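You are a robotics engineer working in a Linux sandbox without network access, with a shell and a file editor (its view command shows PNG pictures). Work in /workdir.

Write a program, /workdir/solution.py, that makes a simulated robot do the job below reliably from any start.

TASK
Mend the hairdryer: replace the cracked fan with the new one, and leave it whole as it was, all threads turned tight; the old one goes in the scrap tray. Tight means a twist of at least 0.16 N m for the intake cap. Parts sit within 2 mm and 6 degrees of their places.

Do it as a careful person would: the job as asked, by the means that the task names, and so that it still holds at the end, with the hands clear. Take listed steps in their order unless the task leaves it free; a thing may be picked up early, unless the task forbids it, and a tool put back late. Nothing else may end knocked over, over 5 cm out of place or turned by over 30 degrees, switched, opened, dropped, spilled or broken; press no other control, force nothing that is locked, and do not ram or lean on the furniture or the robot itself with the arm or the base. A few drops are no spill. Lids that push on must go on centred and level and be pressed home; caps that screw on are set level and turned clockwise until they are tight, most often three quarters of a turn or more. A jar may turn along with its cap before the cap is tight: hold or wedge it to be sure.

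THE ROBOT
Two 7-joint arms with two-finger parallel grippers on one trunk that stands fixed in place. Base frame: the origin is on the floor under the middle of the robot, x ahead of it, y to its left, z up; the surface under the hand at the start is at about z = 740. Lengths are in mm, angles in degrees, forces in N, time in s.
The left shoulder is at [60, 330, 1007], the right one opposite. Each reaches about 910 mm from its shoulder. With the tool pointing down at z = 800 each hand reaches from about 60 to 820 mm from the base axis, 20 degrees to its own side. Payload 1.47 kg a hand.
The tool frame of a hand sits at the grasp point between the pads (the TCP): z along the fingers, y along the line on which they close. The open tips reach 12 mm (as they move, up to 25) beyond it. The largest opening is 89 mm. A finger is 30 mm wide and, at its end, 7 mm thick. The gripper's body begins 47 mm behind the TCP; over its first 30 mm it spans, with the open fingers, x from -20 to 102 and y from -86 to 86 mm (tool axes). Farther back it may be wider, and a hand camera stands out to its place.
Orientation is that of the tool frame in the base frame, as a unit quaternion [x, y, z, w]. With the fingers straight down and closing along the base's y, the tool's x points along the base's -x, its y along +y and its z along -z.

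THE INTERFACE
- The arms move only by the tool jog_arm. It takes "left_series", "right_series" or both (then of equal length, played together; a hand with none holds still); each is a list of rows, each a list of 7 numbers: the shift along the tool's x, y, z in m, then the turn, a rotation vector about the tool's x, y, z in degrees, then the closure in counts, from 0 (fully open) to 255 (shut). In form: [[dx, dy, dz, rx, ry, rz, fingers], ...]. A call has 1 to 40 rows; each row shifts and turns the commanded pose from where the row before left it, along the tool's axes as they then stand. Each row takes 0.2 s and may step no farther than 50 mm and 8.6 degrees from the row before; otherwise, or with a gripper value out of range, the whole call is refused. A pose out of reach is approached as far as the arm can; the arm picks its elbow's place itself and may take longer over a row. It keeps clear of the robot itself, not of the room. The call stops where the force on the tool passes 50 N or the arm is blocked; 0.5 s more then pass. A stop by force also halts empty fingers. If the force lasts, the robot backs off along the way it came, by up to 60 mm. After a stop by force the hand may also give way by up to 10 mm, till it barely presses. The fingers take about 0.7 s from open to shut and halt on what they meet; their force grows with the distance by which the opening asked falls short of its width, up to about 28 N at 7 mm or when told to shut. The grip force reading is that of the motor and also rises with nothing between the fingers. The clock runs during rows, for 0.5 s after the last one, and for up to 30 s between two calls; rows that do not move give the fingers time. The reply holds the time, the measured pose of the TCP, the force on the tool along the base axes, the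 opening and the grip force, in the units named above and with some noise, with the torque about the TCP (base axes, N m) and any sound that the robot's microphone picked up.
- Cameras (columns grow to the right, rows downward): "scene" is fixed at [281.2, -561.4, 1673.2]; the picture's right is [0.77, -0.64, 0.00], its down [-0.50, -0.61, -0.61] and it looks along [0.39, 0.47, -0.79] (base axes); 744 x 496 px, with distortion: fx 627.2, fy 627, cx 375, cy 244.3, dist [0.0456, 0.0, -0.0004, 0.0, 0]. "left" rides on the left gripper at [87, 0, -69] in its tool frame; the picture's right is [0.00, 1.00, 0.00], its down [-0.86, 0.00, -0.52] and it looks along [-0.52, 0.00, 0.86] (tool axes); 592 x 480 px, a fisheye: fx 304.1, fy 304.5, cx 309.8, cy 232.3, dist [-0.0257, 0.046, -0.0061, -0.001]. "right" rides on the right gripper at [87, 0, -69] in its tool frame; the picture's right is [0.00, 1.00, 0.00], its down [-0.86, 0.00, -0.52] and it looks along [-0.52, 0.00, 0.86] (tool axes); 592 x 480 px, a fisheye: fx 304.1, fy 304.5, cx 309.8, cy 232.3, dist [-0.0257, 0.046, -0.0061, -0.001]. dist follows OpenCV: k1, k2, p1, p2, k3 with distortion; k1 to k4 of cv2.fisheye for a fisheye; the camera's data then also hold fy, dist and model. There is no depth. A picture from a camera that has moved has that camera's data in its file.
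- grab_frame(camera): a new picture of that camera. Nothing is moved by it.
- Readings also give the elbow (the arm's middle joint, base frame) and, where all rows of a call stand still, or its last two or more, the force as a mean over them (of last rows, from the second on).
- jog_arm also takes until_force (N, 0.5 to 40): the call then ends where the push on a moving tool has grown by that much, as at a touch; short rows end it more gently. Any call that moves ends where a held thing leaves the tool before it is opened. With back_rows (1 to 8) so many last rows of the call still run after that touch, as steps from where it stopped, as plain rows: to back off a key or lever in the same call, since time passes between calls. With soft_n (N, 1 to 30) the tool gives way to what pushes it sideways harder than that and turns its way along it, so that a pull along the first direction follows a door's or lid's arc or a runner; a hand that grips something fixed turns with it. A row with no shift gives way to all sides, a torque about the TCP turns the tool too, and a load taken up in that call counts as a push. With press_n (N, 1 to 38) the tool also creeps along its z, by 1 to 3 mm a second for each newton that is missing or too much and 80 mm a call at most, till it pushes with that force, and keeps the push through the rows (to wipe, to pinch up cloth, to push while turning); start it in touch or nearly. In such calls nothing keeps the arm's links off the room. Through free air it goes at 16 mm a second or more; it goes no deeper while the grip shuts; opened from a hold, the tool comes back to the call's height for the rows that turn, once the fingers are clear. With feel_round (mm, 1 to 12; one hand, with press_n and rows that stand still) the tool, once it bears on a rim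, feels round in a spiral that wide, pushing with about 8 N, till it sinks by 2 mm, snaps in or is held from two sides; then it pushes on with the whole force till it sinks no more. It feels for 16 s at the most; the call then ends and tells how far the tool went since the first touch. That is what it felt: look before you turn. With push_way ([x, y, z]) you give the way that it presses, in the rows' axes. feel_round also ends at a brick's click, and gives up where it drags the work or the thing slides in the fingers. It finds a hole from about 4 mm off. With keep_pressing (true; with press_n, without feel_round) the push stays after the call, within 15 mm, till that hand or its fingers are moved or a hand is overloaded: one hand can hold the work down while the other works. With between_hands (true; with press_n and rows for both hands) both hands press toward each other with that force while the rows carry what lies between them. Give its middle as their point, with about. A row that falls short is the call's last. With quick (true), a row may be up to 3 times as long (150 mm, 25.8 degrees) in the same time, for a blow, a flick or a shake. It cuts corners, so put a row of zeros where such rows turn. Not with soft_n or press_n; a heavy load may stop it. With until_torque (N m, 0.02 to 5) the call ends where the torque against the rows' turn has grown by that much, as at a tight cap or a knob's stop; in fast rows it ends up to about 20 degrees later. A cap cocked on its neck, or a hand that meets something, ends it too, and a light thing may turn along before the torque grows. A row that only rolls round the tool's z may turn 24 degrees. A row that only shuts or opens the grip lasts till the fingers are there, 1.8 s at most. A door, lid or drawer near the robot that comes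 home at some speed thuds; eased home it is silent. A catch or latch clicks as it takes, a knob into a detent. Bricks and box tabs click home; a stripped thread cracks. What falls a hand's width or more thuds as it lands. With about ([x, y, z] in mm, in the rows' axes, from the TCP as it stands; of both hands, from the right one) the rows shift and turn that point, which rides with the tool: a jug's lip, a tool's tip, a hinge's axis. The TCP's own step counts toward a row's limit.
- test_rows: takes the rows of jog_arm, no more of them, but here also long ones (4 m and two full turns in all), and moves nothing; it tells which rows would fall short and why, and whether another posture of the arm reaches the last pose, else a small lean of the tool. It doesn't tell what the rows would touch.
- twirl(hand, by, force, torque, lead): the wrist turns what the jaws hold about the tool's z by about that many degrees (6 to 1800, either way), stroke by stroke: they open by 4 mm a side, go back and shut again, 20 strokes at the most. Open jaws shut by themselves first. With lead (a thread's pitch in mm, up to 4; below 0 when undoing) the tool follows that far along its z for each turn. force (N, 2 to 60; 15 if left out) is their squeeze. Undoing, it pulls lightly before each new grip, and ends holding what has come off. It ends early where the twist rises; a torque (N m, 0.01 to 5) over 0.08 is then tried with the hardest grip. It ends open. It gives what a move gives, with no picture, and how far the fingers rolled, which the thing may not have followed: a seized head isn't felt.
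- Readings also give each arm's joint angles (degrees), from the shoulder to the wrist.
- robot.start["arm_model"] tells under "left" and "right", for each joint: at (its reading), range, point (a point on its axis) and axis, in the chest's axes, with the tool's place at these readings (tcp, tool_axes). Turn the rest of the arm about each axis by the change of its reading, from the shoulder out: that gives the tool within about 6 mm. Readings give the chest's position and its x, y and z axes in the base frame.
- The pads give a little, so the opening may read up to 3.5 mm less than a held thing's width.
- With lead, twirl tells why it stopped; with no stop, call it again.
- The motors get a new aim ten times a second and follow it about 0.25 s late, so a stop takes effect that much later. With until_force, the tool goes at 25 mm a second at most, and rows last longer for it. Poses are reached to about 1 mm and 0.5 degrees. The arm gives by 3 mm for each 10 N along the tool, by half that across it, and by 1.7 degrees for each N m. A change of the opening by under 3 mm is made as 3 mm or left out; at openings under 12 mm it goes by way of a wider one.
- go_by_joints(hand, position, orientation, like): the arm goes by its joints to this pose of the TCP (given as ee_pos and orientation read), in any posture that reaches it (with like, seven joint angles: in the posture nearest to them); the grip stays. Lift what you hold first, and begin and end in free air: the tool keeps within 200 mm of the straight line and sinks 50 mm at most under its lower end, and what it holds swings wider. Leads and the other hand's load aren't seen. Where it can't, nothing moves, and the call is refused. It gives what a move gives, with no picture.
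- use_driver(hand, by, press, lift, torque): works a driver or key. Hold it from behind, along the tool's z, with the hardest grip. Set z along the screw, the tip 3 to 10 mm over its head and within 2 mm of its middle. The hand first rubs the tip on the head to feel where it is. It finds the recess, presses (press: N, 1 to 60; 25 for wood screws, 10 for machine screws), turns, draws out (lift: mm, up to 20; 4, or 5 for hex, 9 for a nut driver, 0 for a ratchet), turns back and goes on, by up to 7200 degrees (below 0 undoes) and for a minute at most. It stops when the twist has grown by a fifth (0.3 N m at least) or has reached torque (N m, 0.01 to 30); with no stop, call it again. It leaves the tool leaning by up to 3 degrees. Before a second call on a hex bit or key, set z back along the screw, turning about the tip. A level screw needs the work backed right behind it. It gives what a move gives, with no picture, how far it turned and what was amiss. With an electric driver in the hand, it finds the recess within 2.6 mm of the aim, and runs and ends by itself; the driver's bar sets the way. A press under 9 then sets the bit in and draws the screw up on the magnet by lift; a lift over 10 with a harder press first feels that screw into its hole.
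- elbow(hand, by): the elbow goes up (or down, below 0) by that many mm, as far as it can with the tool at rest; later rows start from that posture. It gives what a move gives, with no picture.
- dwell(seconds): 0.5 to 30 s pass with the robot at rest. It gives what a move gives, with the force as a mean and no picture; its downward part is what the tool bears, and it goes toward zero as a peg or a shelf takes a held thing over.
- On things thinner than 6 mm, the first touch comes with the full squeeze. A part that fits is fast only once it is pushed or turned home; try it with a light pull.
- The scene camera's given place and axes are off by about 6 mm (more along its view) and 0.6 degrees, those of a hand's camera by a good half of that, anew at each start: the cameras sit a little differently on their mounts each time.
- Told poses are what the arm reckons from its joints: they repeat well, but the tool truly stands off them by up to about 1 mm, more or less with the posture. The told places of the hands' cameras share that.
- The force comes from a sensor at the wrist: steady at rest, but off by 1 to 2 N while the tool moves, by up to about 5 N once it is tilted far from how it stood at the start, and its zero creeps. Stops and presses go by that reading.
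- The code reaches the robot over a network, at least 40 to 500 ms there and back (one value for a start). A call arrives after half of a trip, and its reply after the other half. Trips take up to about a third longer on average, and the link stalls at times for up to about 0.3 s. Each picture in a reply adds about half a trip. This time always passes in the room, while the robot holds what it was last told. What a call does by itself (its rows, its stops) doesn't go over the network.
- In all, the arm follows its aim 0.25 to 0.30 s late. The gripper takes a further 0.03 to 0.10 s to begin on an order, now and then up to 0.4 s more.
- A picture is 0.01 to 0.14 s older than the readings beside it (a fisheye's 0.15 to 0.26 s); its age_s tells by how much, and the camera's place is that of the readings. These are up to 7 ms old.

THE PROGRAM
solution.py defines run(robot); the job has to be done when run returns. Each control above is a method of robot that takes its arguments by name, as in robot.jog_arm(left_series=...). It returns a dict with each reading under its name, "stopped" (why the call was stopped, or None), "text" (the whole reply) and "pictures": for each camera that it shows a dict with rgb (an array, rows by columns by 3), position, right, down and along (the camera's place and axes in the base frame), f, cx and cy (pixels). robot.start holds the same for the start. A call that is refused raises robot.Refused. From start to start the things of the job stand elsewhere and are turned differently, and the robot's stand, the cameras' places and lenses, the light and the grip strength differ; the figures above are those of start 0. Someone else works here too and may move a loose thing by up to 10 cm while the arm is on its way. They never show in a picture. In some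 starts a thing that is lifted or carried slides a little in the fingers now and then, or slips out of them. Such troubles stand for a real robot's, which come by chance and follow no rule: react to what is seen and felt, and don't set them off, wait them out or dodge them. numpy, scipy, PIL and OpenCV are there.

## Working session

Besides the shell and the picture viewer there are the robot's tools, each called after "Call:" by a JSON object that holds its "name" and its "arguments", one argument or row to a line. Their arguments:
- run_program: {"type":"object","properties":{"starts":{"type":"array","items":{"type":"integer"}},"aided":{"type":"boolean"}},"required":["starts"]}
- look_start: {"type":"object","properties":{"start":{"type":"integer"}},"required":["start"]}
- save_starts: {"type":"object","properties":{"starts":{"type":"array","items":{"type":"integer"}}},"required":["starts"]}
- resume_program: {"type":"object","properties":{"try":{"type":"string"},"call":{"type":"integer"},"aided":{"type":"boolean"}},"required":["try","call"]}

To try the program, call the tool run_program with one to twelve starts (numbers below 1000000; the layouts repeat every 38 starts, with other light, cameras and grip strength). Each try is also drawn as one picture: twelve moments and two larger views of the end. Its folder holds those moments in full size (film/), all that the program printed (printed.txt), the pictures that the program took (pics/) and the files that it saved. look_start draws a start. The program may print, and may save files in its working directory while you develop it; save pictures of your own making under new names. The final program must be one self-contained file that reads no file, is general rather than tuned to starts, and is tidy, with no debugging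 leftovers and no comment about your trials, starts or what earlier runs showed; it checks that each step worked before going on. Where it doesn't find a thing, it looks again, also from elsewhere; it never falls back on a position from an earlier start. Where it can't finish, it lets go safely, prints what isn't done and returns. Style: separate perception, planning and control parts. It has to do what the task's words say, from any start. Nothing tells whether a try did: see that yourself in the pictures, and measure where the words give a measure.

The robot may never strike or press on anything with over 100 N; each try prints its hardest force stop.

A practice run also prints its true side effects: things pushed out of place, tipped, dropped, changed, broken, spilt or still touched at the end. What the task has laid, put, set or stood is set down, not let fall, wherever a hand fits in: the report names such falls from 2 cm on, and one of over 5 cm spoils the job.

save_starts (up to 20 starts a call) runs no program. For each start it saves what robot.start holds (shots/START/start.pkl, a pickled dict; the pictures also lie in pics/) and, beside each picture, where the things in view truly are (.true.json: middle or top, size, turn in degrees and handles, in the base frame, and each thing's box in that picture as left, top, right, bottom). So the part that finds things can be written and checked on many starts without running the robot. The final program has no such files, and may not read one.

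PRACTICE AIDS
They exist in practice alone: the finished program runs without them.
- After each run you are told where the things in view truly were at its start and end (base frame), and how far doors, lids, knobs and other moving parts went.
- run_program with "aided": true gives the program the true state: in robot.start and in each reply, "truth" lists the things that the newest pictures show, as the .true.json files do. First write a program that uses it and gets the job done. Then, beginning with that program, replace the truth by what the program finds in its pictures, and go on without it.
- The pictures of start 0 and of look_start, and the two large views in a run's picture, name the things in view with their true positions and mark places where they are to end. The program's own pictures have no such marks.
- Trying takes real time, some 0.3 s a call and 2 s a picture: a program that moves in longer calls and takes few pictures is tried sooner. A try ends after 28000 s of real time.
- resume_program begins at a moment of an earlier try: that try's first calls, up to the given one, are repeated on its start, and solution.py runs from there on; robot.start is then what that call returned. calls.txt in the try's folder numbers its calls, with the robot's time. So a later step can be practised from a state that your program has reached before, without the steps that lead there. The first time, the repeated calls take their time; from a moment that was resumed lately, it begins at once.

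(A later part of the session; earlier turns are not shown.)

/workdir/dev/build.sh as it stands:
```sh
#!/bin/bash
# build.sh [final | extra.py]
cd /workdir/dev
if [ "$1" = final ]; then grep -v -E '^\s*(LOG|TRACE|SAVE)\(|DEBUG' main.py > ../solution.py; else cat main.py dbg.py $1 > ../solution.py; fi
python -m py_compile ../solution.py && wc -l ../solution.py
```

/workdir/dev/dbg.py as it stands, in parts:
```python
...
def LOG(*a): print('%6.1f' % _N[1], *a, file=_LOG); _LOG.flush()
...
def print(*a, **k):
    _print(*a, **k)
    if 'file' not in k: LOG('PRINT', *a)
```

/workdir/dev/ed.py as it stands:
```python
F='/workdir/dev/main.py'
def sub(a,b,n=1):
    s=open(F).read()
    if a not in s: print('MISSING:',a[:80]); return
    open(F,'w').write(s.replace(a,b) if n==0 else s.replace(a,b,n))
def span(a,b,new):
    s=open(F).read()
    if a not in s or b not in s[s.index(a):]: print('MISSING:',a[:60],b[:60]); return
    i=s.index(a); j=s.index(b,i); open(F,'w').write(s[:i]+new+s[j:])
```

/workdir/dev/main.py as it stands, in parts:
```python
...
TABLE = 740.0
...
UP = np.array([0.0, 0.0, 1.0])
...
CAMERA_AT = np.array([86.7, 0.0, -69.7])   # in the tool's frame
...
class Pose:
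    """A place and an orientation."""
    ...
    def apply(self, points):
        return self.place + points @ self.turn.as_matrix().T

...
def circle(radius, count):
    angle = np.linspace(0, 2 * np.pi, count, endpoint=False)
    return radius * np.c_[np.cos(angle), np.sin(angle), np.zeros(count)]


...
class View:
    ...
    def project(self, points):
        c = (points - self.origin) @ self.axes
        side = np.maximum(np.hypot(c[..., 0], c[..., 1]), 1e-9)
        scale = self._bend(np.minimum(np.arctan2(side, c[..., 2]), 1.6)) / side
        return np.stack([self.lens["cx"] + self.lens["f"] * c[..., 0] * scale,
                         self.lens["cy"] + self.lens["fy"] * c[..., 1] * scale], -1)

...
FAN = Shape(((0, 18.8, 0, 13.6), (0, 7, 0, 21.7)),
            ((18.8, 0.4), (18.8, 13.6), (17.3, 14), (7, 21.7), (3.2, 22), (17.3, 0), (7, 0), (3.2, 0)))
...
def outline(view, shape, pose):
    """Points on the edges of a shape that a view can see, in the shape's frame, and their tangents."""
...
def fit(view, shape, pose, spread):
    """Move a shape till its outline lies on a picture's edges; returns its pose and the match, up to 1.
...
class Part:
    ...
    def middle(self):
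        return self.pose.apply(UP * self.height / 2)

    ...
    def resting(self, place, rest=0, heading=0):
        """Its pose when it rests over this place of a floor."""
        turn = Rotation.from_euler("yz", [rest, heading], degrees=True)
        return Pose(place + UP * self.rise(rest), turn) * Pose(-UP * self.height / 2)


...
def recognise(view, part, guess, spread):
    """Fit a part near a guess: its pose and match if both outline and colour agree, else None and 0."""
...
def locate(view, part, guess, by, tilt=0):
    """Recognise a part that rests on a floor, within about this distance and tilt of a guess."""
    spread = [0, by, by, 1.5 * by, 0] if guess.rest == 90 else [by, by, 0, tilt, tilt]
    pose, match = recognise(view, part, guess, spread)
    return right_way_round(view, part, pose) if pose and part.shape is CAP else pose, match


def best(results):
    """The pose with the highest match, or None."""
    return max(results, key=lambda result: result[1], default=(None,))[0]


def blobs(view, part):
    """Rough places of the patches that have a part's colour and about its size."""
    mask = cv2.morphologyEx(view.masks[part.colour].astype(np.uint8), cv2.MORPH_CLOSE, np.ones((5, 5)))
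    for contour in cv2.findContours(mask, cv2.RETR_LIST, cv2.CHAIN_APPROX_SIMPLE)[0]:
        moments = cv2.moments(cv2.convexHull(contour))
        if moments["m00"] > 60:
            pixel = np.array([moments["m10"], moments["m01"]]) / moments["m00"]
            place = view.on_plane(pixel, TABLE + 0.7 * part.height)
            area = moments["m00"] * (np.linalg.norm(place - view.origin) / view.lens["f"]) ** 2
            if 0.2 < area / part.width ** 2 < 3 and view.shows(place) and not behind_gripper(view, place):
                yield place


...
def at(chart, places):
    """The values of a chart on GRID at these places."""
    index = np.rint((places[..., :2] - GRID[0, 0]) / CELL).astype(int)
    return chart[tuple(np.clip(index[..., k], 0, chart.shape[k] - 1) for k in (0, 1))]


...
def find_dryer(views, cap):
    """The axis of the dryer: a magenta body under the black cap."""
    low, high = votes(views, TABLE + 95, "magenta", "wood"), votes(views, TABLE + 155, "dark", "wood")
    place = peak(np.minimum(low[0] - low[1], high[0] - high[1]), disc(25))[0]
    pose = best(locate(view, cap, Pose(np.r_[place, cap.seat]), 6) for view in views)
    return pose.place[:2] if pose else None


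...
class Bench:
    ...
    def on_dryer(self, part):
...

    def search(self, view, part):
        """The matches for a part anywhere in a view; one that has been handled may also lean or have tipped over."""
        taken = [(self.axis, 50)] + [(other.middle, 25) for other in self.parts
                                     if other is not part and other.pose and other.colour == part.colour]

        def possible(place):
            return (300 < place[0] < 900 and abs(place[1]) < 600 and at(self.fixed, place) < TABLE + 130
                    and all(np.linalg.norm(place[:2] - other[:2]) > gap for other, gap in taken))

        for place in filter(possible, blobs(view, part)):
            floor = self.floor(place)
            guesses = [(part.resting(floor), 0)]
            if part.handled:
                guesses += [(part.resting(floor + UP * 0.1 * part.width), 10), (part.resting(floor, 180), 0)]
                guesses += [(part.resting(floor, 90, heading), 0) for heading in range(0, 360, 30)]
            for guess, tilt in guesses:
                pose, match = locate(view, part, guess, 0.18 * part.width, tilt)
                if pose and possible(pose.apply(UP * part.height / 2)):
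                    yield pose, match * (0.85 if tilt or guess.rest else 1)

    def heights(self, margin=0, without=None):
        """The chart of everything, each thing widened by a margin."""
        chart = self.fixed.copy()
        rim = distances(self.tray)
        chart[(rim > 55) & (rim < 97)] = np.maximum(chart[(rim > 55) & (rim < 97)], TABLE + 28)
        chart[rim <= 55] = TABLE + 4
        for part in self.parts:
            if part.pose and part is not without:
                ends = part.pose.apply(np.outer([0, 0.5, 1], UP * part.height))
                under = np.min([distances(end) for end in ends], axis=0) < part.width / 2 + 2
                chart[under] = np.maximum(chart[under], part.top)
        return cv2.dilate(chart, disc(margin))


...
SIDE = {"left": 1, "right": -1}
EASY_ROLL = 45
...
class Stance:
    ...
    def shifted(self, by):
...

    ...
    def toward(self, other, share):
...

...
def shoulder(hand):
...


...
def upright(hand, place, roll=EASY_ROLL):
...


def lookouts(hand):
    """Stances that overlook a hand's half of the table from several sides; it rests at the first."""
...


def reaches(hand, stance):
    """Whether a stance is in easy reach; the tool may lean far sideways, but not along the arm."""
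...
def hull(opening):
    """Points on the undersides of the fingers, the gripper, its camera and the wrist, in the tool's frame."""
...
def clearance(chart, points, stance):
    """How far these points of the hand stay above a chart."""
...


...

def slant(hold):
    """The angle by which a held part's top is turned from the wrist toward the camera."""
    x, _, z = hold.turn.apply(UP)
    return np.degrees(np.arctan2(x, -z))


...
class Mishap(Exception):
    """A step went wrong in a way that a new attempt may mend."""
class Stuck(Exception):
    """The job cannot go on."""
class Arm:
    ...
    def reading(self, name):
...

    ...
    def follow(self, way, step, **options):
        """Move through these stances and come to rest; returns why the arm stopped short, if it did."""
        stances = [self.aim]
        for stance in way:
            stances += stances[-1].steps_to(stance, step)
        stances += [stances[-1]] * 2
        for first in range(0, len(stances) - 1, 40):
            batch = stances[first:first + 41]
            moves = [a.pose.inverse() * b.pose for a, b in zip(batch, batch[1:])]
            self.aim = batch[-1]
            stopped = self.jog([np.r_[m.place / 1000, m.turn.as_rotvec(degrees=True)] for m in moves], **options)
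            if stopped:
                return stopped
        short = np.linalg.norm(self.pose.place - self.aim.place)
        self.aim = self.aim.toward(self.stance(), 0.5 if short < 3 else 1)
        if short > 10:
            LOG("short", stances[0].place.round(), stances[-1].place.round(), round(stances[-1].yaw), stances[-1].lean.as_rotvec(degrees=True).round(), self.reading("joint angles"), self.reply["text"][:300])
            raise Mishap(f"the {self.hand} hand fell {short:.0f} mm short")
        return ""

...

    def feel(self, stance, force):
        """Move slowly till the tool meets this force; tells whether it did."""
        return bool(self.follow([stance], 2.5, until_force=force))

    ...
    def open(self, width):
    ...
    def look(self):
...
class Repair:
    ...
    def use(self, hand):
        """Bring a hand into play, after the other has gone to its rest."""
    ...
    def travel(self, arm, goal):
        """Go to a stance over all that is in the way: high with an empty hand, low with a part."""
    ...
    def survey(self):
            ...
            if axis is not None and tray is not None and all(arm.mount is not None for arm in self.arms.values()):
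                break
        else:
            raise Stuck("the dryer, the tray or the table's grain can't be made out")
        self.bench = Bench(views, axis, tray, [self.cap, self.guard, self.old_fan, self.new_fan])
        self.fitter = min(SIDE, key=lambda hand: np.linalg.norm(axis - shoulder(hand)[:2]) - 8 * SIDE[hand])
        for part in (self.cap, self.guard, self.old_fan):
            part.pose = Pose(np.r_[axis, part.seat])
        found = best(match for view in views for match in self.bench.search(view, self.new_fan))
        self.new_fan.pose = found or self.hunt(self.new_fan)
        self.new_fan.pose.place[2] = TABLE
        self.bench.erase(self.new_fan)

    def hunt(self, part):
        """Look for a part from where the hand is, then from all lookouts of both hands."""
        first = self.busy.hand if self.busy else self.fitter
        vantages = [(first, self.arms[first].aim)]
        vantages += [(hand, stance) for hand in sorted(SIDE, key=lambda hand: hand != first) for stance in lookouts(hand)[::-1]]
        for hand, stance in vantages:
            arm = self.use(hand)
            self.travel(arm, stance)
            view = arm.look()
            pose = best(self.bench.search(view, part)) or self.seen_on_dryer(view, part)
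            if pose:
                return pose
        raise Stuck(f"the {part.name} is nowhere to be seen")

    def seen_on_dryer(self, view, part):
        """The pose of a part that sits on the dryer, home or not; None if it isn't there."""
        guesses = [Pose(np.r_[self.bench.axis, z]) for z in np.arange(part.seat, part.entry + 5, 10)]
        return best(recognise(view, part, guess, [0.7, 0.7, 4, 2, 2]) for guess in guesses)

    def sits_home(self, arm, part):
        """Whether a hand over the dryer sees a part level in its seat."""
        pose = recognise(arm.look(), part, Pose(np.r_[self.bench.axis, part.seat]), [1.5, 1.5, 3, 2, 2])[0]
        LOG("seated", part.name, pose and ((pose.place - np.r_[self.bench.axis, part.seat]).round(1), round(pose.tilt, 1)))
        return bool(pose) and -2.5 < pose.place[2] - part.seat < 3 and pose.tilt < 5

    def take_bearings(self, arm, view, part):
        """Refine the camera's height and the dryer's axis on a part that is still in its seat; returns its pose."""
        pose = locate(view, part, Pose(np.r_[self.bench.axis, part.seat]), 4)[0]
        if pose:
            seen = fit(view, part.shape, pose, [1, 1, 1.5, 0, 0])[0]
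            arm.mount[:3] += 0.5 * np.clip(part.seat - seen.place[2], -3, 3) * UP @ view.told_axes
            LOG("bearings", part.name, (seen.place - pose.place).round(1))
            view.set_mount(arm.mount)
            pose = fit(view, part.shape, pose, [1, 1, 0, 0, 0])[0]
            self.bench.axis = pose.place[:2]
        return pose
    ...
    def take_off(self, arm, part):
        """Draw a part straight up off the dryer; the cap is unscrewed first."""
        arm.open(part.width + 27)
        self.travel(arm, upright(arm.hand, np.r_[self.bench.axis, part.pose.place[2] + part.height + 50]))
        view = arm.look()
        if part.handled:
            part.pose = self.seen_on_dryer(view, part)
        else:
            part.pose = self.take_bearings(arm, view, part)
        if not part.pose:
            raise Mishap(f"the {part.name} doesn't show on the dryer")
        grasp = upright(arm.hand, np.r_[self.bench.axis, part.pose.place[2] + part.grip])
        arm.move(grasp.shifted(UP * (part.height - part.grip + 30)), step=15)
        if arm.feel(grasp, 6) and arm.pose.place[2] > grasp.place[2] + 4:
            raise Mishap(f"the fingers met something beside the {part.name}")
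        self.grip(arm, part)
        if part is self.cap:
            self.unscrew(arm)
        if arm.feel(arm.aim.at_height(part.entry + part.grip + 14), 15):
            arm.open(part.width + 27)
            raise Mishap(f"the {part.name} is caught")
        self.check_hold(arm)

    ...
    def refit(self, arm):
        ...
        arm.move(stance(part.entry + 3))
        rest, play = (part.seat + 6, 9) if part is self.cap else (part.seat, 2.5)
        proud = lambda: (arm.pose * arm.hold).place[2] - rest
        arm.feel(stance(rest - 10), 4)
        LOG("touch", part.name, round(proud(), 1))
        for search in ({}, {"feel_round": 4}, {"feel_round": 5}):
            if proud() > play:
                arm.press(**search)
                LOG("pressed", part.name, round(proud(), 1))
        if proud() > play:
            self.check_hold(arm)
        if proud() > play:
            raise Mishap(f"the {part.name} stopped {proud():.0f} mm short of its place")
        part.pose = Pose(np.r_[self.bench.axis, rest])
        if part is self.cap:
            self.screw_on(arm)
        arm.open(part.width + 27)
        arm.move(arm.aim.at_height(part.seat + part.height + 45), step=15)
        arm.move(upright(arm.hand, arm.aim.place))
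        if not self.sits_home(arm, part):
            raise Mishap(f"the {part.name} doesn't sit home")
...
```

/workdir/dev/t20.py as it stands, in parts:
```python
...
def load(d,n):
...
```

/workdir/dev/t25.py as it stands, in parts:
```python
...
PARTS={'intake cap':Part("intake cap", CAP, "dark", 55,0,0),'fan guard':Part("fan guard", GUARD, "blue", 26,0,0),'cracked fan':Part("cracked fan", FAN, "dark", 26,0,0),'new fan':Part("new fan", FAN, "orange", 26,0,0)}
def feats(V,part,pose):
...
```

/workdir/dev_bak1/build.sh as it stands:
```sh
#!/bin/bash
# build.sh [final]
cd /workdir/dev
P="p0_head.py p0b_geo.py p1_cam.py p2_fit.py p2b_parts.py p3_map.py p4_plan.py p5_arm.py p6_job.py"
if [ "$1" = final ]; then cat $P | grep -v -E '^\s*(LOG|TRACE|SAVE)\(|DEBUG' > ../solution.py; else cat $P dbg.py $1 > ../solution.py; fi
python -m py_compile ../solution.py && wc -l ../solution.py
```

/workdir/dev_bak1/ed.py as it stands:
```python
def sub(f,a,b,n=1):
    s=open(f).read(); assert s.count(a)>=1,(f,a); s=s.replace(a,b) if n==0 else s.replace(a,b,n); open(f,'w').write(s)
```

```bash
cd /workdir/dev && cat > /tmp/e6.py <<'EOF'
import sys; sys.path.insert(0,'/workdir/dev')
from ed import *
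span('    def search(self, view, part):','    def heights(self','''    def identify(self, view, part, place):
        """The best match for a part at about this place; one that has been handled may lean or have tipped over."""
        floor = self.floor(place)
        guesses = [(part.resting(floor), 0, 1.0)]
        if part.handled:
            guesses += [(part.resting(floor, 180), 0, 0.95), (part.resting(floor + UP * 0.1 * part.width), 10, 0.75)]
            guesses += [(part.resting(floor, 90, heading), 0, 0.85) for heading in range(0, 360, 30)]
        matches = []
        for guess, tilt, odds in guesses:
            pose, match = locate(view, part, guess, 0.18 * part.width, tilt)
            matches.append((pose, match * odds))
        LOG("identify", part.name, place.round(), *[f"{m:.2f}" for _, m in matches[:3]], f"{max([0] + [m for _, m in matches[3:]]):.2f}")
        return max(matches, key=lambda match: match[1])

    def search(self, view, part):
        """The matches for a part anywhere on the table in a view."""
        taken = [(self.axis, 50)] + [(other.middle, 25) for other in self.parts
                                     if other is not part and other.pose and other.colour == part.colour]

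        def possible(place):
            return (300 < place[0] < 900 and abs(place[1]) < 600 and at(self.fixed, place) < TABLE + 130
                    and all(np.linalg.norm(place[:2] - other[:2]) > gap for other, gap in taken))

        matches = [self.identify(view, part, place) for place in filter(possible, blobs(view, part))]
        return [(pose, match) for pose, match in matches if pose and possible(pose.apply(UP * part.height / 2))]

''')
sub('''def slant(hold):''','''def plan_look(bench, hands, part):
    """The hand and stance for a close, unhindered look at a loose part; earlier hands are preferred."""
    wide, narrow, points = bench.heights(30), bench.heights(without=part), hull(89)
    choices = []
    for rank, hand in enumerate(hands):
        out = part.middle[:2] - shoulder(hand)[:2]
        spot = np.r_[shoulder(hand)[:2] + out * min(1, 650 / np.linalg.norm(out)), TABLE + 90]
        for roll in range(EASY_ROLL, 335, 45):
            stance = upright(hand, spot, roll)
            stance = stance.shifted(UP * max(0, 20 - clearance(wide, points, stance)))
            sight = np.linspace(part.middle, stance.pose.apply(CAMERA_AT), 20)
            cost = np.linalg.norm(sight[-1] - sight[0]) + 15 * np.sum(at(narrow, sight) > sight[:, 2])
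            if reaches(hand, stance):
                choices.append((cost + 0.15 * roll + 80 * rank, hand, stance))
    return min(choices, key=lambda choice: choice[0], default=(0, None, None))[1:]


def slant(hold):''')
span('    def hunt(self, part):','    def seen_on_dryer','''    def hunt(self, part):
        """Look for a part from where the hand is, then from all lookouts of both hands."""
        hands = sorted(SIDE, key=lambda hand: hand != (self.busy.hand if self.busy else self.fitter))
        vantages = [(hands[0], self.arms[hands[0]].aim)]
        vantages += [(hand, stance) for hand in hands for stance in lookouts(hand)[::-1]]
        dismissed = []
        for hand, stance in vantages:
            arm = self.use(hand)
            self.travel(arm, stance)
            view = arm.look()
            matches = self.bench.search(view, part) + [self.match_on_dryer(view, part)]
            for guess, _ in sorted(filter(lambda match: match[0], matches), key=lambda match: -match[1]):
                part.pose = guess
                if self.bench.on_dryer(part):
                    return guess
                if sum(np.linalg.norm(part.middle - place) < 25 for place in dismissed) < 2:
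                    dismissed.append(part.middle)
                    pose = self.inspect(part, hands)
                    if pose:
                        return pose
            part.pose = None
        raise Stuck(f"the {part.name} is nowhere to be seen")

    def inspect(self, part, hands):
        """Take a close look at what seems to be a part; returns how it lies if it is that."""
        hand, stance = plan_look(self.bench, hands, part)
        if not hand:
            return None
        arm = self.use(hand)
        self.travel(arm, stance)
        pose, match = self.bench.identify(arm.look(), part, part.middle)
        LOG("inspect", part.name, pose and (pose.apply(UP * part.height / 2).round(), round(pose.tilt)), round(match, 2))
        return pose if match > 0.27 else None

''')
span('    def seen_on_dryer','    def sits_home','''    def match_on_dryer(self, view, part):
        """The pose and match of a part that sits on the dryer, home or not; None and 0 if it isn't there."""
        guesses = [Pose(np.r_[self.bench.axis, z]) for z in np.arange(part.seat, part.entry + 5, 10)]
        return best(recognise(view, part, guess, [0.7, 0.7, 4, 2, 2]) for guess in guesses)

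''')
sub("part.pose = self.seen_on_dryer(view, part)","part.pose = self.match_on_dryer(view, part)[0]")
span('def best(results):','def blobs','''def best(matches):
    """Of (pose, match) pairs, the one with the highest match."""
    return max(matches, key=lambda pair: pair[1], default=(None, 0.0))


''')
sub("        return max(matches, key=lambda match: match[1])\n","        return best(matches)\n")
sub("for view in views)\n    return pose.place[:2] if pose else None","for view in views)[0]\n    return pose.place[:2] if pose else None")
sub("for match in self.bench.search(view, self.new_fan))\n","for match in self.bench.search(view, self.new_fan))[0]\n")
EOF
python /tmp/e6.py; grep -n "best(" main.py; grep -n -A14 "def follow" main.py | head -5; grep -A12 " short " ../runs/034_start117/log.txt | head -14 | cut -c1-200
```

```text
352:def best(matches):
413:    pose = best(locate(view, cap, Pose(np.r_[place, cap.seat]), 6) for view in views)[0]
486:        return best(matches)
920:        found = best(match for view in views for match in self.bench.search(view, self.new_fan))[0]
962:        return best(recognise(view, part, guess, [0.7, 0.7, 4, 2, 2]) for guess in guesses)
767:    def follow(self, way, step, **options):
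768-        """Move through these stances and come to rest; returns why the arm stopped short, if it did."""
769-        stances = [self.aim]
770-        for stance in way:
771-            stances += stances[-1].steps_to(stance, step)
 385.9 short [654. 100. 905.] [654. 100. 946.] 24 [1. 0. 0.] [12.1, 35.3, 12.0, 72.9, -7.2, 72.3, -131.3] t: 385.9
left_ee_pos: [657.8, 109.5, 940.5]
left_orientation: [-0.213, 0.977, -0.002, 0.001]
left_wrist_force: [-0.3, -0.9, -0.2]
left_mean force: [-0.44, -0.77, -0.18]
left_moment: [0.13, -0.04, 0.0]
left_opening: 64.8
left_grasp_force: 0.1
left_joint angles: [12.1, 35.3, 12.0, 72.9, -7.2, 72.3, -1
 385.9 PRINT Trying again: the left hand fell 11 mm short.
 392.3     pic 37 l [658. 110. 950.] J [12, 35, 12, 72, -7, 74, -131]
 392.3 grasp new fan left [711.7  99.9 762.8] yaw 99 merit -64.1
 402.2 short [702.  93. 950.] [713.  89. 856.] 99 [0. 0. 0.] [20.5, 56.2, -0.2, 47.9, 0.5, 76.1, -61.0] t: 402.2
left_ee_pos: [714.6, 85.5, 870.8]
```

```bash
cd /workdir/runs && python - <<'EOF'
import glob,re
n=0;tot=0
for d in sorted(glob.glob('019_*')+glob.glob('02[0-3]_*')+glob.glob('03[0-4]_*')):
    try: L=open(d+'/log.txt').read().splitlines()
    except: continue
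    out=[];fr=False
    for i,l in enumerate(L):
        if re.search(r'^\s*[\d.]+ (touch|pressed) ',l):
            w=l.split()
            if w[1]=='touch':
                tot+=1
                if fr: print(d[:3],d.split('start')[1],' '.join(out))
                out=[w[2]+w[3]]; fr=False; t0=float(w[0])
            F=re.search(r'F (\[.*?\])',L[i-1]); P=re.search(r'\} \[(.*?)\]',L[i-1])
            out.append(f"{w[-1]}@{float(w[0])-t0:.0f}s F{F.group(1).replace(' ','') if F else ''}")
            if 'feel_round' in L[i-1]: fr=True; out.append(L[i-1].split('Mz')[1][6:].replace('stopped in row 4','')[14:40])
    if fr: print(d[:3],d.split('start')[1],' '.join(out))
print(tot)
EOF
```

```text
019 56 newfan 19.3@0s F[-0.1,-0.1,-0.5] 7.0@2s F[0.3,0.3,-0.2] 0.1@7s F[0.6,-0.6,-0.1]  it sank and bears again, 
019 59 newfan 19.3@0s F[-0.7,-0.5,-0.2] 11.1@2s F[0.1,-0.4,-0.1] -0.4@11s F[-0.4,-0.3,0.5] 4 (left hand): it sank and
020 65 newfan 19.4@0s F[-0.7,0.4,0.8] 13.4@1s F[0.0,-0.1,-0.2] -0.7@20s F[2.5,-2.0,5.1] 
020 69 newfan 19.8@0s F[0.1,0.9,0.0] 14.4@2s F[1.3,1.4,-0.1] 0.3@9s F[-0.1,0.6,1.6]  it sank and bears again, 
020 69 newfan 23.0@0s F[-0.3,0.5,0.5] 23.0@2s F[-0.8,1.3,6.1] 2.8@6s F[-0.6,-0.4,1.0] 4 (left hand): it sank and 2.3@15s F[-0.5,-0.2,0.8]  it sank and bears again, 
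020 70 newfan 22.2@0s F[0.3,0.0,0.7] 22.2@2s F[0.5,0.3,5.4] 2.1@6s F[0.1,0.2,0.7]  it sank and bears again, 
020 73 newfan 19.1@0s F[-0.1,0.1,-0.7] 6.6@2s F[0.0,0.2,-0.6] -0.5@10s F[-0.3,0.2,0.5]  it sank and bears again, 
021 74 newfan 18.7@0s F[-0.7,-0.2,-0.2] 7.4@1s F[-0.2,-0.6,0.4] -0.2@7s F[0.5,-0.8,0.8]  it sank and bears again, 
021 75 newfan 19.4@0s F[-0.9,-0.1,0.6] 12.6@1s F[-0.4,0.0,0.3] -0.2@12s F[0.1,-0.2,0.1] it sank and bears again, o
021 77 newfan 19.6@0s F[-0.6,0.4,0.2] 13.1@2s F[0.0,-1.3,-0.1] -0.3@13s F[-0.6,0.1,0.8] 4 (left hand): it sank and
021 83 newfan 18.8@0s F[-0.6,-0.2,0.3] 13.2@1s F[0.2,-0.6,-0.3] -0.7@19s F[2.7,-2.0,5.0] 
021 85 newfan 20.0@0s F[0.2,-0.3,0.7] 9.8@2s F[0.3,-0.2,0.1] -0.2@20s F[-3.0,-0.7,9.3] 
022 88 newfan 19.4@0s F[-0.6,-0.6,0.1] 17.6@2s F[-1.0,-0.1,1.4] -0.0@7s F[0.7,-0.9,0.6] it sank and bears again, o
022 89 newfan 19.4@0s F[-0.7,0.6,-0.5] 10.0@1s F[-0.3,0.0,-0.4] -0.1@7s F[0.4,-0.5,0.0]  it sank and bears again, 
022 96 newfan 18.9@0s F[0.2,0.1,-0.4] 6.7@2s F[-0.1,0.2,-0.3] -0.1@12s F[-0.8,0.6,0.2] it sank and bears again, o
022 97 newfan 20.0@0s F[-0.3,0.2,0.2] 20.0@2s F[-2.2,0.8,6.9] -0.0@6s F[-0.2,-0.1,0.8] 4 (left hand): it sank and
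023 104 newfan 19.0@0s F[-0.9,-0.3,0.4] 10.2@1s F[-0.3,0.0,-0.2] -1.0@19s F[-10.2,4.9,7.6] 
023 108 newfan 19.4@0s F[-1.1,0.2,0.3] 14.3@1s F[-0.6,0.0,0.2] -0.2@8s F[0.0,0.0,0.5] it sank and bears again, o
023 98 newfan 18.7@0s F[-0.4,0.0,-0.3] 6.7@2s F[-0.3,-0.2,0.0] -1.1@15s F[-0.5,0.0,0.1] it sank and bears again, o
030 13 newfan 18.8@0s F[-0.7,0.0,0.0] 6.6@2s F[-1.1,0.1,0.1] -1.3@19s F[-0.6,-2.2,8.1] 
032 13 newfan 19.1@0s F[-1.1,0.0,0.1] 7.2@2s F[-0.5,-0.1,0.2] -1.6@19s F[-2.2,-0.1,7.5] 
032 15 intakecap 33.4@0s F[-0.4,-0.6,-0.9] 20.7@2s F[-0.5,-0.5,-0.9] -0.4@21s F[11.9,6.1,3.1] 
032 21 newfan 19.3@0s F[-0.7,0.6,0.2] 14.8@1s F[-0.3,0.6,-0.5] -0.1@9s F[-0.5,-0.2,0.7]  it sank and bears again, 
032 3 newfan 19.4@0s F[0.0,0.2,-0.3] 9.7@1s F[0.1,0.1,-0.1] -0.2@9s F[-0.8,-0.3,0.4]  it sank and bears again, 
033 10 newfan 19.8@0s F[0.0,-0.3,-0.1] 19.6@2s F[-3.4,0.9,6.1] 0.4@6s F[-0.1,-0.7,-0.8] it sank and bears again, o
033 17 newfan 18.9@0s F[-0.2,1.1,-0.2] 7.4@2s F[-0.4,1.0,-0.1] -0.1@7s F[-1.1,0.7,0.2]  it sank and bears again, 
033 19 fanguard 7.1@0s F[-0.1,-0.1,0.0] 7.1@2s F[-0.3,-0.1,6.4] 1.8@10s F[-0.2,-0.4,-0.3]  it sank and bears again, 
033 4 newfan 19.3@0s F[-0.6,-0.5,0.6] 13.9@1s F[-0.2,-0.3,-0.4] -0.3@7s F[0.2,0.4,0.7] : it sank and bears again,
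034 111 newfan 19.3@0s F[0.1,-0.5,0.4] 10.5@2s F[0.2,0.0,0.1] -0.5@8s F[0.5,-0.3,1.1]  it sank and bears again, 
034 112 newfan 19.3@0s F[0.5,0.5,0.1] 8.5@2s F[0.3,-0.2,0.3] 0.0@12s F[-0.4,0.5,1.2] it sank and bears again, o
034 113 newfan 18.6@0s F[-0.6,-0.3,-0.2] 9.8@2s F[-2.9,-0.5,0.5] 0.1@8s F[-0.2,-1.1,0.1] it sank and bears again, o
034 117 newfan 19.6@0s F[-0.8,-0.6,0.4] 15.7@2s F[0.1,-0.8,0.0] -0.3@20s F[-7.3,-9.9,6.8] 
034 117 newfan 20.6@0s F[-0.4,-0.5,0.3] 20.6@2s F[-2.7,-0.3,6.6] 0.9@6s F[-1.2,-0.4,0.7] it sank and bears again, o
268
```

```bash
cd /workdir/dev && cat > /tmp/e7.py <<'EOF'
import sys; sys.path.insert(0,'/workdir/dev')
from ed import *
span('        short = np.linalg.norm(self.pose.place - self.aim.place)','    def feel(','''        self.aim = self.aim.toward(self.stance(), 0.5 if self.miss(self.aim) < 3 else 1)
        return ""

    def miss(self, stance):
        return np.linalg.norm(self.pose.place - stance.place)

    def move(self, *way, step=25):
        """Move through free air; a small miss, as is left over from pressing on something, is made up for."""
        stopped = self.follow(way, step)
        if not stopped and 5 < self.miss(way[-1]) < 20:
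            LOG("correct", self.pose.place, way[-1].place.round())
            stopped = self.follow(way[-1:], step)
        if stopped or self.miss(way[-1]) > 10:
            LOG("short", self.pose.place, way[-1].place.round(), round(way[-1].yaw), way[-1].lean.as_rotvec(degrees=True).round(), self.reading("joint angles"))
            raise Mishap(stopped or f"the {self.hand} hand fell {self.miss(way[-1]):.0f} mm short")

''')
sub('''                LOG("pressed", part.name, round(proud(), 1))
''','''                LOG("pressed", part.name, round(proud(), 1))
            if proud() > play:
                arm.feel(arm.aim.shifted(-UP * (proud() + 10)), 3)
                LOG("pressed", part.name, round(proud(), 1))
''')
EOF
python /tmp/e7.py; ./build.sh inj.py
```

```text
1321 ../solution.py
```

Call:
{"name": "run_program", "arguments": {
  "starts": [2,6,9,11,12,18,20,23],
  "aided": true
}}

```text
start 2: the program ran to its end; ended at 596 s after 221 calls; force stops 0; side effects: none; picture: runs/035_start2/film.png
truly, at the start (base frame, mm): new fan middle [524.0, 99.0, 751.0], turned 132.0 degrees; intake cap middle [655.0, 100.0, 901.0], turned -90.0 degrees; scrap top [675.0, -210.0, 744.0], turned -90.0 degrees; sediment cartridge middle [405.0, 100.0, 782.0], turned -101.0 degrees
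truly, at the end (base frame, mm): intake cap middle [655.0, 100.0, 901.0], turned 89.0 degrees; cracked fan middle [680.0, -209.0, 755.0], turned -63.0 degrees; scrap top [675.0, -210.0, 744.0], turned -90.0 degrees; scrap tray middle [675.0, -210.0, 754.0], turned -90.0 degrees; sediment cartridge middle [405.0, 100.0, 782.0], turned -101.0 degrees
Trying again: the cracked fan slipped out of the fingers.
The new fan is in, the cap is tight and the cracked fan is in the scrap tray.

start 6: the program ran to its end; ended at 432 s after 152 calls; force stops 0; side effects: none; picture: runs/035_start6/film.png
truly, at the start (base frame, mm): new fan middle [584.0, 357.0, 751.0], turned -61.0 degrees; intake cap middle [655.0, 150.0, 901.0], turned -90.0 degrees; scrap top [675.0, -160.0, 744.0], turned -90.0 degrees; sediment cartridge middle [405.0, 150.0, 782.0], turned -101.0 degrees
truly, at the end (base frame, mm): new fan middle [584.0, 357.0, 751.0], turned -61.0 degrees; fan guard middle [481.0, 269.0, 766.0], turned -96.0 degrees; lint screen middle [481.0, 269.0, 776.0], turned -96.0 degrees; air filter middle [481.0, 269.0, 788.0], turned -96.0 degrees; intake cap middle [723.0, 335.0, 776.0], turned 107.0 degrees; cracked fan middle [803.0, -5.0, 759.0], turned -13.0 degrees; scrap top [675.0, -160.0, 744.0], turned -90.0 degrees; sediment cartridge middle [405.0, 150.0, 782.0], turned -101.0 degrees; scrap tray middle [675.0, -160.0, 754.0], turned -90.0 degrees
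Trying again: the cracked fan slipped out of the fingers.
Stopped: the cracked fan is nowhere to be seen. Not done: put the cracked fan in the scrap tray; fit the new fan; refit the guard with its filters; screw the intake cap on tight.

start 9: the program ran to its end; ended at 390 s after 145 calls; force stops 0; side effects: hd fan old was dropped, not set down; picture: runs/035_start9/film.png
truly, at the start (base frame, mm): new fan middle [639.0, 241.0, 751.0], turned -157.0 degrees; intake cap middle [655.0, 100.0, 901.0], turned -90.0 degrees; scrap top [675.0, -210.0, 744.0], turned -90.0 degrees; sediment cartridge middle [405.0, 100.0, 782.0], turned -101.0 degrees
truly, at the end (base frame, mm): new fan middle [639.0, 241.0, 751.0], turned -157.0 degrees; fan guard middle [640.0, 380.0, 766.0], turned -64.0 degrees; lint screen middle [640.0, 379.0, 776.0], turned -64.0 degrees; air filter middle [640.0, 379.0, 788.0], turned -64.0 degrees; intake cap middle [509.0, 300.0, 776.0], turned 99.0 degrees; cracked fan middle [579.0, 82.0, 759.0], turned 0.0 degrees; scrap top [675.0, -210.0, 744.0], turned -90.0 degrees; scrap tray middle [675.0, -210.0, 754.0], turned -90.0 degrees; sediment cartridge middle [405.0, 100.0, 782.0], turned -101.0 degrees
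Trying again: the cracked fan slipped out of the fingers.
Stopped: the cracked fan is nowhere to be seen. Not done: put the cracked fan in the scrap tray; fit the new fan; refit the guard with its filters; screw the intake cap on tight.

start 11: the program ran to its end; ended at 871 s after 289 calls; force stops 0; side effects: hd fan old was dropped, not set down; picture: runs/035_start11/film.png
truly, at the start (base frame, mm): new fan middle [559.0, 4.0, 751.0], turned -120.0 degrees; intake cap middle [655.0, -50.0, 901.0], turned -90.0 degrees; scrap top [675.0, -360.0, 744.0], turned -90.0 degrees; sediment cartridge middle [405.0, -50.0, 782.0], turned -101.0 degrees
truly, at the end (base frame, mm): new fan middle [559.0, 4.0, 751.0], turned -120.0 degrees; fan guard middle [475.0, -420.0, 766.0], turned -127.0 degrees; lint screen middle [475.0, -420.0, 776.0], turned -127.0 degrees; air filter middle [475.0, -420.0, 788.0], turned -127.0 degrees; intake cap middle [532.0, -291.0, 776.0], turned -101.0 degrees; cracked fan middle [824.0, -103.0, 759.0], turned -145.0 degrees; scrap top [675.0, -360.0, 744.0], turned -90.0 degrees; scrap tray middle [675.0, -360.0, 754.0], turned -90.0 degrees
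Trying again: the cracked fan slipped out of the fingers.
Trying again: the cracked fan has moved.
Trying again: the cracked fan has moved.
Trying again: the cracked fan has moved.
Trying again: the cracked fan has moved.
Trying again: the cracked fan has moved.
Trying again: the cracked fan has moved.
Trying again: the cracked fan has moved.
Trying again: the cracked fan has moved.
Trying again: the cracked fan has moved.
Trying again: the cracked fan has moved.
Trying again: the cracked fan has moved.
Stopped: the cracked fan couldn't be handled. Not done: put the cracked fan in the scrap tray; fit the new fan; refit the guard with its filters; screw the intake cap on tight.

start 12: the program ran to its end; ended at 743 s after 289 calls; force stops 0; side effects: none; picture: runs/035_start12/film.png
truly, at the start (base frame, mm): new fan middle [530.0, 155.0, 751.0], turned -168.0 degrees; intake cap middle [655.0, 50.0, 901.0], turned -90.0 degrees; scrap top [675.0, -260.0, 744.0], turned -90.0 degrees; sediment cartridge middle [405.0, 50.0, 782.0], turned -101.0 degrees
truly, at the end (base frame, mm): intake cap middle [655.0, 50.0, 901.0], turned 89.0 degrees; cracked fan middle [680.0, -259.0, 755.0], turned -121.0 degrees; scrap top [675.0, -260.0, 744.0], turned -90.0 degrees; scrap tray middle [675.0, -260.0, 754.0], turned -90.0 degrees
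Trying again: the cracked fan slipped out of the fingers.
Trying again: the new fan slipped out of the fingers.
Trying again: the new fan has moved.
Trying again: the new fan has moved.
Trying again: the new fan doesn't show in the fingers.
Trying again: the new fan slipped out of the fingers.
The new fan is in, the cap is tight and the cracked fan is in the scrap tray.

start 18: the program ran to its end; ended at 502 s after 210 calls; force stops 0; side effects: hd fan on the floor; picture: runs/035_start18/film.png
truly, at the start (base frame, mm): new fan middle [613.0, 252.0, 751.0], turned 112.0 degrees; intake cap middle [605.0, 50.0, 901.0], turned -90.0 degrees; scrap top [625.0, -260.0, 744.0], turned -90.0 degrees; sediment cartridge middle [355.0, 50.0, 782.0], turned -101.0 degrees
truly, at the end (base frame, mm): fan guard middle [526.0, 365.0, 766.0], turned -59.0 degrees; lint screen middle [526.0, 365.0, 776.0], turned -58.0 degrees; air filter middle [526.0, 365.0, 788.0], turned -58.0 degrees; intake cap middle [476.0, 221.0, 776.0], turned 103.0 degrees; cracked fan middle [625.0, -261.0, 755.0], turned -74.0 degrees; scrap top [625.0, -260.0, 744.0], turned -90.0 degrees; scrap tray middle [625.0, -260.0, 754.0], turned -90.0 degrees
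Trying again: the cracked fan slipped out of the fingers.
Trying again: the new fan slipped out of the fingers.
Stopped: the new fan is nowhere to be seen. Not done: fit the new fan; refit the guard with its filters; screw the intake cap on tight.

start 20: the program ran to its end; ended at 550 s after 187 calls; force stops 0; side effects: hd fan old was dropped, not set down; picture: runs/035_start20/film.png
truly, at the start (base frame, mm): new fan middle [585.0, 228.0, 751.0], turned 129.0 degrees; intake cap middle [655.0, 100.0, 901.0], turned -90.0 degrees; scrap top [675.0, -210.0, 744.0], turned -90.0 degrees; sediment cartridge middle [405.0, 100.0, 782.0], turned -101.0 degrees
truly, at the end (base frame, mm): new fan middle [585.0, 228.0, 751.0], turned 129.0 degrees; fan guard middle [480.0, 280.0, 766.0], turned -76.0 degrees; lint screen middle [480.0, 280.0, 776.0], turned -76.0 degrees; air filter middle [480.0, 280.0, 788.0], turned -76.0 degrees; intake cap middle [575.0, 364.0, 776.0], turned 115.0 degrees; cracked fan middle [702.0, -9.0, 751.0], turned -4.0 degrees; scrap top [675.0, -210.0, 744.0], turned -90.0 degrees; scrap tray middle [675.0, -210.0, 754.0], turned -90.0 degrees; sediment cartridge middle [405.0, 100.0, 782.0], turned -101.0 degrees
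Trying again: the cracked fan slipped out of the fingers.
Trying again: neither hand can get at the cracked fan.
Trying again: neither hand can get at the cracked fan.
Trying again: neither hand can get at the cracked fan.
Trying again: neither hand can get at the cracked fan.
Trying again: neither hand can get at the cracked fan.
Trying again: neither hand can get at the cracked fan.
Trying again: neither hand can get at the cracked fan.
Trying again: neither hand can get at the cracked fan.
Trying again: neither hand can get at the cracked fan.
Trying again: neither hand can get at the cracked fan.
Stopped: the cracked fan couldn't be handled. Not done: put the cracked fan in the scrap tray; fit the new fan; refit the guard with its filters; screw the intake cap on tight.

start 23: the program ran to its end; ended at 757 s after 289 calls; force stops 1, the hardest at 54 N; side effects: hd fan old was dropped, not set down; picture: runs/035_start23/film.png
truly, at the start (base frame, mm): new fan middle [499.0, 259.0, 751.0], turned -53.0 degrees; intake cap middle [655.0, 100.0, 901.0], turned -90.0 degrees; scrap top [675.0, -210.0, 744.0], turned -90.0 degrees; sediment cartridge middle [405.0, 100.0, 782.0], turned -101.0 degrees
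truly, at the end (base frame, mm): new fan middle [499.0, 259.0, 751.0], turned -53.0 degrees; fan guard middle [520.0, 393.0, 766.0], turned -61.0 degrees; lint screen middle [520.0, 393.0, 776.0], turned -61.0 degrees; air filter middle [520.0, 393.0, 788.0], turned -61.0 degrees; intake cap middle [636.0, 299.0, 776.0], turned 107.0 degrees; cracked fan middle [668.0, 37.0, 757.0], turned 31.0 degrees; scrap top [675.0, -210.0, 744.0], turned -90.0 degrees; scrap tray middle [675.0, -210.0, 754.0], turned -90.0 degrees; sediment cartridge middle [405.0, 100.0, 782.0], turned -101.0 degrees
Trying again: the cracked fan slipped out of the fingers.
Trying again: stopped in row 6 (left hand): the force on the tool passed its limit at 54 N (the readings are from after the stop); the commanded pose is now the measured one.
Trying again: the cracked fan has moved.
Trying again: the cracked fan has moved.
Trying again: the cracked fan has moved.
Trying again: the cracked fan has moved.
Trying again: the cracked fan has moved.
Trying again: the cracked fan has moved.
Trying again: the cracked fan has moved.
Trying again: the cracked fan has moved.
Trying again: the cracked fan has moved.
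Stopped: the cracked fan couldn't be handled. Not done: put the cracked fan in the scrap tray; fit the new fan; refit the guard with its filters; screw the intake cap on tight.
```

```bash
cd /workdir/runs && for s in 9 23 12 11; do echo == $s; awk '/INJECT/{f=1} f' 035_start$s/log.txt | grep -E "LANDED|inspect|grasp|PRINT Try|hold|set down|short|identify" | sed -E -e 's/PRINT Trying again: //' -e 's/array//' -e 's/cracked fan|new fan//' | cut -c1-120 | head -$([ $s = 12 ] && echo 50 || echo 18); done
```

```text
== 9
 263.8 the  slipped out of the fingers.
 270.1 LANDED ('', [579.0, 82.0, 759.0], 90)
 270.1 identify  [844. 236. 755.] 0.00 0.00 0.00 0.00
 270.1 identify  [ 672. -125.  755.] 0.00 0.00 0.00 0.00
 283.7 identify  [585.  82. 755.] 0.00 0.00 0.00 0.33
 295.5 identify  [579.  82. 759.] 0.00 0.00 0.00 0.00
 295.5 inspect  None 0.0
 303.8 identify  [ 676. -131.  755.] 0.00 0.00 0.00 0.00
 303.8 identify  [779.  63. 755.] 0.00 0.00 0.25 0.00
 313.7 identify  [770.  65. 758.] 0.00 0.00 0.00 0.00
 313.7 inspect  None 0.0
 322.0 identify  [753.  89. 755.] 0.00 0.00 0.00 0.00
 322.0 identify  [585.  81. 755.] 0.00 0.26 0.22 0.33
 333.0 identify  [580.  89. 759.] 0.00 0.00 0.00 0.00
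 333.0 inspect  None 0.0
 351.5 identify  [425. 106. 755.] 0.00 0.00 0.00 0.00
 351.5 identify  [586.  88. 755.] 0.00 0.00 0.00 0.31
 361.3 identify  [736. 148. 755.] 0.00 0.00 0.00 0.00
== 23
 281.4 the  slipped out of the fingers.
 288.1 LANDED ('', [668.0, 37.0, 757.0], 0)
 288.1 identify  [837. 118. 755.] 0.00 0.00 0.00 0.00
 288.1 identify  [ 672. -123.  755.] 0.00 0.00 0.00 0.00
 307.1 identify  [ 682. -130.  755.] 0.00 0.00 0.00 0.00
 307.1 identify  [793.  60. 755.] 0.00 0.00 0.00 0.26
 307.1 identify  [667.  32. 755.] 0.39 0.25 0.31 0.00
 316.9 identify  [671.  39. 751.] 0.34 0.00 0.26 0.29
 316.9 inspect  (([669.,  37., 755.]), 0) 0.34
 316.9 grasp  left [669.1  36.8 744. ] yaw 64 merit -58.7
 342.1 short [667.3  32.5 830.9] [670.  39. 797.] 64 [0. 0. 0.] [19.9, 51.4, 11.1, 63.6, -10.6, 66.7, -84.0]
 342.1 stopped in row 6 (left hand): the force on the tool passed its limit at 54 N (the readings are from after the sto
 349.9 identify  [434.  92. 755.] 0.00 0.00 0.00 0.00
 349.9 identify  [ 708. -130.  755.] 0.00 0.00 0.00 0.00
 361.4 identify  [427. 103. 755.] 0.00 0.00 0.00 0.00
 361.4 identify  [651. 325. 755.] 0.00 0.00 0.00 0.48
 376.1 identify  [673. 282. 759.] 0.00 0.00 0.00 0.29
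 376.1 inspect  (([663., 284., 759.]), 90) 0.29
== 12
 336.5 the  slipped out of the fingers.
 343.4 LANDED ('', [599.0, 219.0, 753.0], 148)
 343.4 identify  [596. 221. 755.] 0.00 0.33 0.34 0.00
 349.8 identify  [598. 223. 754.] 0.27 0.37 0.38 0.00
 349.8 inspect  (([596., 222., 754.]), 29) 0.38
 349.8 grasp  left [600.8 224.7 744.9] yaw 79 merit 2.3
 365.3 the  has moved.
 374.6 identify  [596. 221. 755.] 0.00 0.27 0.31 0.23
 381.3 identify  [595. 220. 754.] 0.00 0.37 0.37 0.00
 381.3 inspect  (([596., 222., 754.]), 29) 0.37
 381.3 grasp  left [600.7 224.8 744.9] yaw 259 merit -8.5
 397.8 the  has moved.
 406.3 identify  [597. 214. 755.] 0.00 0.00 0.22 0.00
 421.2 identify  [597. 219. 754.] 0.27 0.37 0.38 0.00
 421.2 inspect  (([596., 222., 754.]), 29) 0.38
 421.2 grasp  left [600.5 224.9 744.8] yaw 79 merit -17.7
 441.6 the  doesn't show in the fingers.
 455.5 the  slipped out of the fingers.
 462.6 LANDED ('', [601.0, 137.0, 754.0], 10)
 462.6 identify  [600. 138. 755.] 0.41 0.35 0.38 0.00
 478.2 identify  [601. 140. 751.] 0.37 0.28 0.42 0.00
 478.2 inspect  (([602., 139., 755.]), 9) 0.42
 478.2 grasp  left [602.  136.8 743.9] yaw 266 merit -14.4
 498.1 hold  [-1.8  1.2 25.4] 10.1
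 511.8 hold  [-1.2  1.  25.6] 10.1
 517.1 set down  [489.3 165.2 741.7] 0
 520.4 grasp  left [489.8 164.8 740. ] yaw 24 merit 30.0
 537.8 hold  [-1.3  0.8 26.5] 0.1
 542.5 hold  [-1.4  0.9 26.5] 0.1
 545.8 hold  [-1.   0.7 26.5] 0.1
 548.5 hold  [-1.4  0.8 26.5] 0.1
 560.8 grasp fan guard left [481.3 359.5 740. ] yaw 49 merit 30.0
 585.1 hold fan guard [-1.   0.8 27.3] 0.1
 592.3 hold fan guard [-1.1  0.9 27.3] 0.1
 595.8 hold fan guard [-1.2  0.4 33.5] 1.7
 597.9 hold fan guard [-1.1  0.7 33.5] 1.7
 609.2 grasp intake cap left [600.7 269.3 740. ] yaw 39 merit 30.0
 631.7 hold intake cap [ 0.4  0.7 55.2] 0.0
 636.9 hold intake cap [-0.   0.7 55.2] 0.0
 640.5 hold intake cap [ 0.2  0.7 55.2] 0.0
 643.0 hold intake cap [-0.   0.6 55.2] 0.0
== 11
 238.7 the  slipped out of the fingers.
 245.7 LANDED ('', [824.0, -103.0, 759.0], 90)
 245.7 identify  [773. -51. 755.] 0.00 0.00 0.00 0.00
 245.7 identify  [749. -21. 755.] 0.00 0.00 0.00 0.00
 245.7 identify  [738.  26. 755.] 0.00 0.00 0.00 0.37
 245.7 identify  [ 496. -393.  755.] 0.00 0.00 0.00 0.00
 245.7 identify  [694.  52. 755.] 0.00 0.26 0.21 0.25
 271.3 identify  [739.  60. 759.] 0.00 0.00 0.00 0.00
 271.3 inspect  None 0.0
 291.6 identify  [705.  58. 751.] 0.00 0.00 0.00 0.00
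 291.6 inspect  None 0.0
 299.9 identify  [ 485. -403.  755.] 0.00 0.00 0.00 0.00
 299.9 identify  [ 530. -295.  755.] 0.00 0.00 0.00 0.28
 299.9 identify  [ 659. -273.  755.] 0.00 0.00 0.00 0.00
 314.3 identify  [ 547. -290.  759.] 0.00 0.00 0.00 0.28
 314.3 inspect  (([ 517., -278.,  759.]), 90) 0.28
 314.3 grasp  right [ 526.2 -283.1  758.8] yaw -28 merit -19.6
 324.0 the  has moved.
```

```bash
cd /workdir/runs && python - <<'EOF'
import glob,re
for d in sorted(glob.glob('01[789]_*')+glob.glob('0[23]*_*')):
    try: L=open(d+'/log.txt').read().splitlines()
    except: continue
    for i,l in enumerate(L):
        if 'left the tool' in l:
            prev=[x for x in L[:i] if ' hold ' in x or 'INJECT' in x]
            if prev and 'INJECT' in prev[-1]: continue
            pic=[x for x in L[:i] if ' pic ' in x][-1]
            nxt=[x for x in L[i:] if ' grasp ' in x]
            name=re.search(r'the (.*?) slipped',L[i+1]); 
            print(d[:3],d.split('start')[1],name and name[1],'| from',re.search(r'\[.*?\]',pic)[0],'+%.1fs'%(float(l.split()[0])-float(pic.split()[0])),'at',re.search(r'\} (\[.*?\])',l)[1],'| found',nxt and re.search(r'\[.*?\]',nxt[0])[0])
EOF
```

```text
018 48 intake cap | from [654.  99. 928.] +10.1s at [ 652.9   99.5 1002.8] | found []
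019 54 intake cap | from [ 654.   50. 1000.] +10.8s at [592.9 170.9 902.4] | found [592.6 152.8 740. ]
019 60 new fan | from [526. 247. 796.] +3.3s at [551.6 184.4 887.2] | found [546.7 199.8 740. ]
022 90 cracked fan | from [446.  24. 797.] +2.6s at [ 572.4 -104.   813.5] | found [526.1 -64.6 740. ]
023 104 new fan | from [684.  69. 797.] +7.8s at [610.4  93.4 853.3] | found [611.1  91.9 740. ]
023 109 cracked fan | from [496. -22. 796.] +4.2s at [ 580.9 -109.2  840.2] | found [570.9 -98.6 740. ]
029 26 new fan | from [680. 149. 796.] +2.8s at [666.5 131.2 921.1] | found [676.8 159.8 740. ]
030 13 intake cap | from [651. 284. 825.] +5.5s at [652.7 200.6 993.8] | found [655.1 218.7 740. ]
030 21 intake cap | from [630. 233. 807.] +2.9s at [609.1 256.9 820.5] | found [656.9 259.2 768.6]
033 19 new fan | from [548. 216. 766.] +4.4s at [547.6 216.  796. ] | found [547.6 215.4 740. ]
033 4 intake cap | from [ 454. -334.  807.] +2.4s at [ 458.3 -330.   820.9] | found [ 368.9 -359.5  768.6]
034 119 cracked fan | from [604.  50. 940.] +4.0s at [ 616.3 -140.9  861.2] | found [ 567.  -134.7  740. ]
035 12 cracked fan | from [655.  52. 938.] +3.9s at [555.7 -17.7 867.2] | found [569.6  -6.6 740. ]
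```

```bash
cd /workdir/dev && grep -B2 "inspect" ../runs/035_start9/log.txt | grep pic | head -4; grep -B2 "inspect" ../runs/035_start12/log.txt | grep pic | head -4;  cat > t26.py <<'EOF'
from t25 import *
fan=PARTS['cracked fan']
ims=[]
d='/workdir/runs/035_start9'
L=open(d+'/log.txt').read().splitlines()
ns=[int(L[i-2].split()[2]) for i,l in enumerate(L) if ' inspect ' in l and ' pic ' in L[i-2]]
for n in ns[:1]+ns[2:3]:
    V,v=load(d,n); g=np.array([579,82,740.])
    R=[(h,)+fit(V,FAN,fan.resting(g,90,h),[0,7,7,10,0]) for h in range(0,360,30)]
    h,p,m=max(R,key=lambda r:r[2]); print(n,h,p.apply(UP*11).round(),round(m,2),np.round(feats(V,fan,p),2),[round(r[2],2) for r in R])
    c=V.project(g+UP*19); Rr=70; S=400/(2*Rr)
    M=np.array([[S,0,-(c[0]-Rr)*S],[0,S,-(c[1]-Rr)*S]])
    im=cv2.warpAffine(v['pic']['rgb'],M,(400,400),flags=cv2.INTER_CUBIC); im2=im.copy()
    for q in V.project(p.apply(outline(V,FAN,p)[0])): cv2.circle(im2,tuple(np.rint(M@np.r_[q,1]).astype(int)),1,(0,255,0),-1)
    ims+= [im,im2]
cv2.imwrite('/tmp/m.png',np.hstack(ims)[...,::-1])
EOF
python t26.py
```

```text
 295.5     pic 27 r [570.  73. 854.] J [26, 43, 18, 76, -14, 63, -128]
 313.7     pic 29 r [628. -14. 853.] J [30, 42, -2, 76, 2, 63, -1]
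 333.0     pic 31 r [566.  78. 840.] J [24, 44, 21, 76, -17, 62, -126]
 251.4     pic 20 l [569.  -7. 830.] J [21, 36, 15, 90, -11, 55, -128]
 349.8     pic 32 l [598. 223. 857.] J [-6, 23, 19, 107, -9, 51, -129]
 381.3     pic 37 l [596. 220. 856.] J [-5, 23, 18, 108, -9, 51, -129]
 421.2     pic 40 l [596. 218. 856.] J [4, 22, 9, 108, -4, 51, -132]
27 300 [577.  81. 759.] 0.27 [1.70e-01 2.80e-01 6.00e-01 1.75e+02] [0.11, 0.06, 0.08, 0.2, 0.09, 0.1, 0.09, 0.12, 0.27, 0.2, 0.27, 0.11]
31 270 [580.  82. 759.] 0.21 [  0.27   0.29   0.55 141.  ] [0.08, 0.09, 0.08, 0.14, 0.05, 0.07, 0.12, -0.0, 0.21, 0.21, 0.21, 0.08]
```

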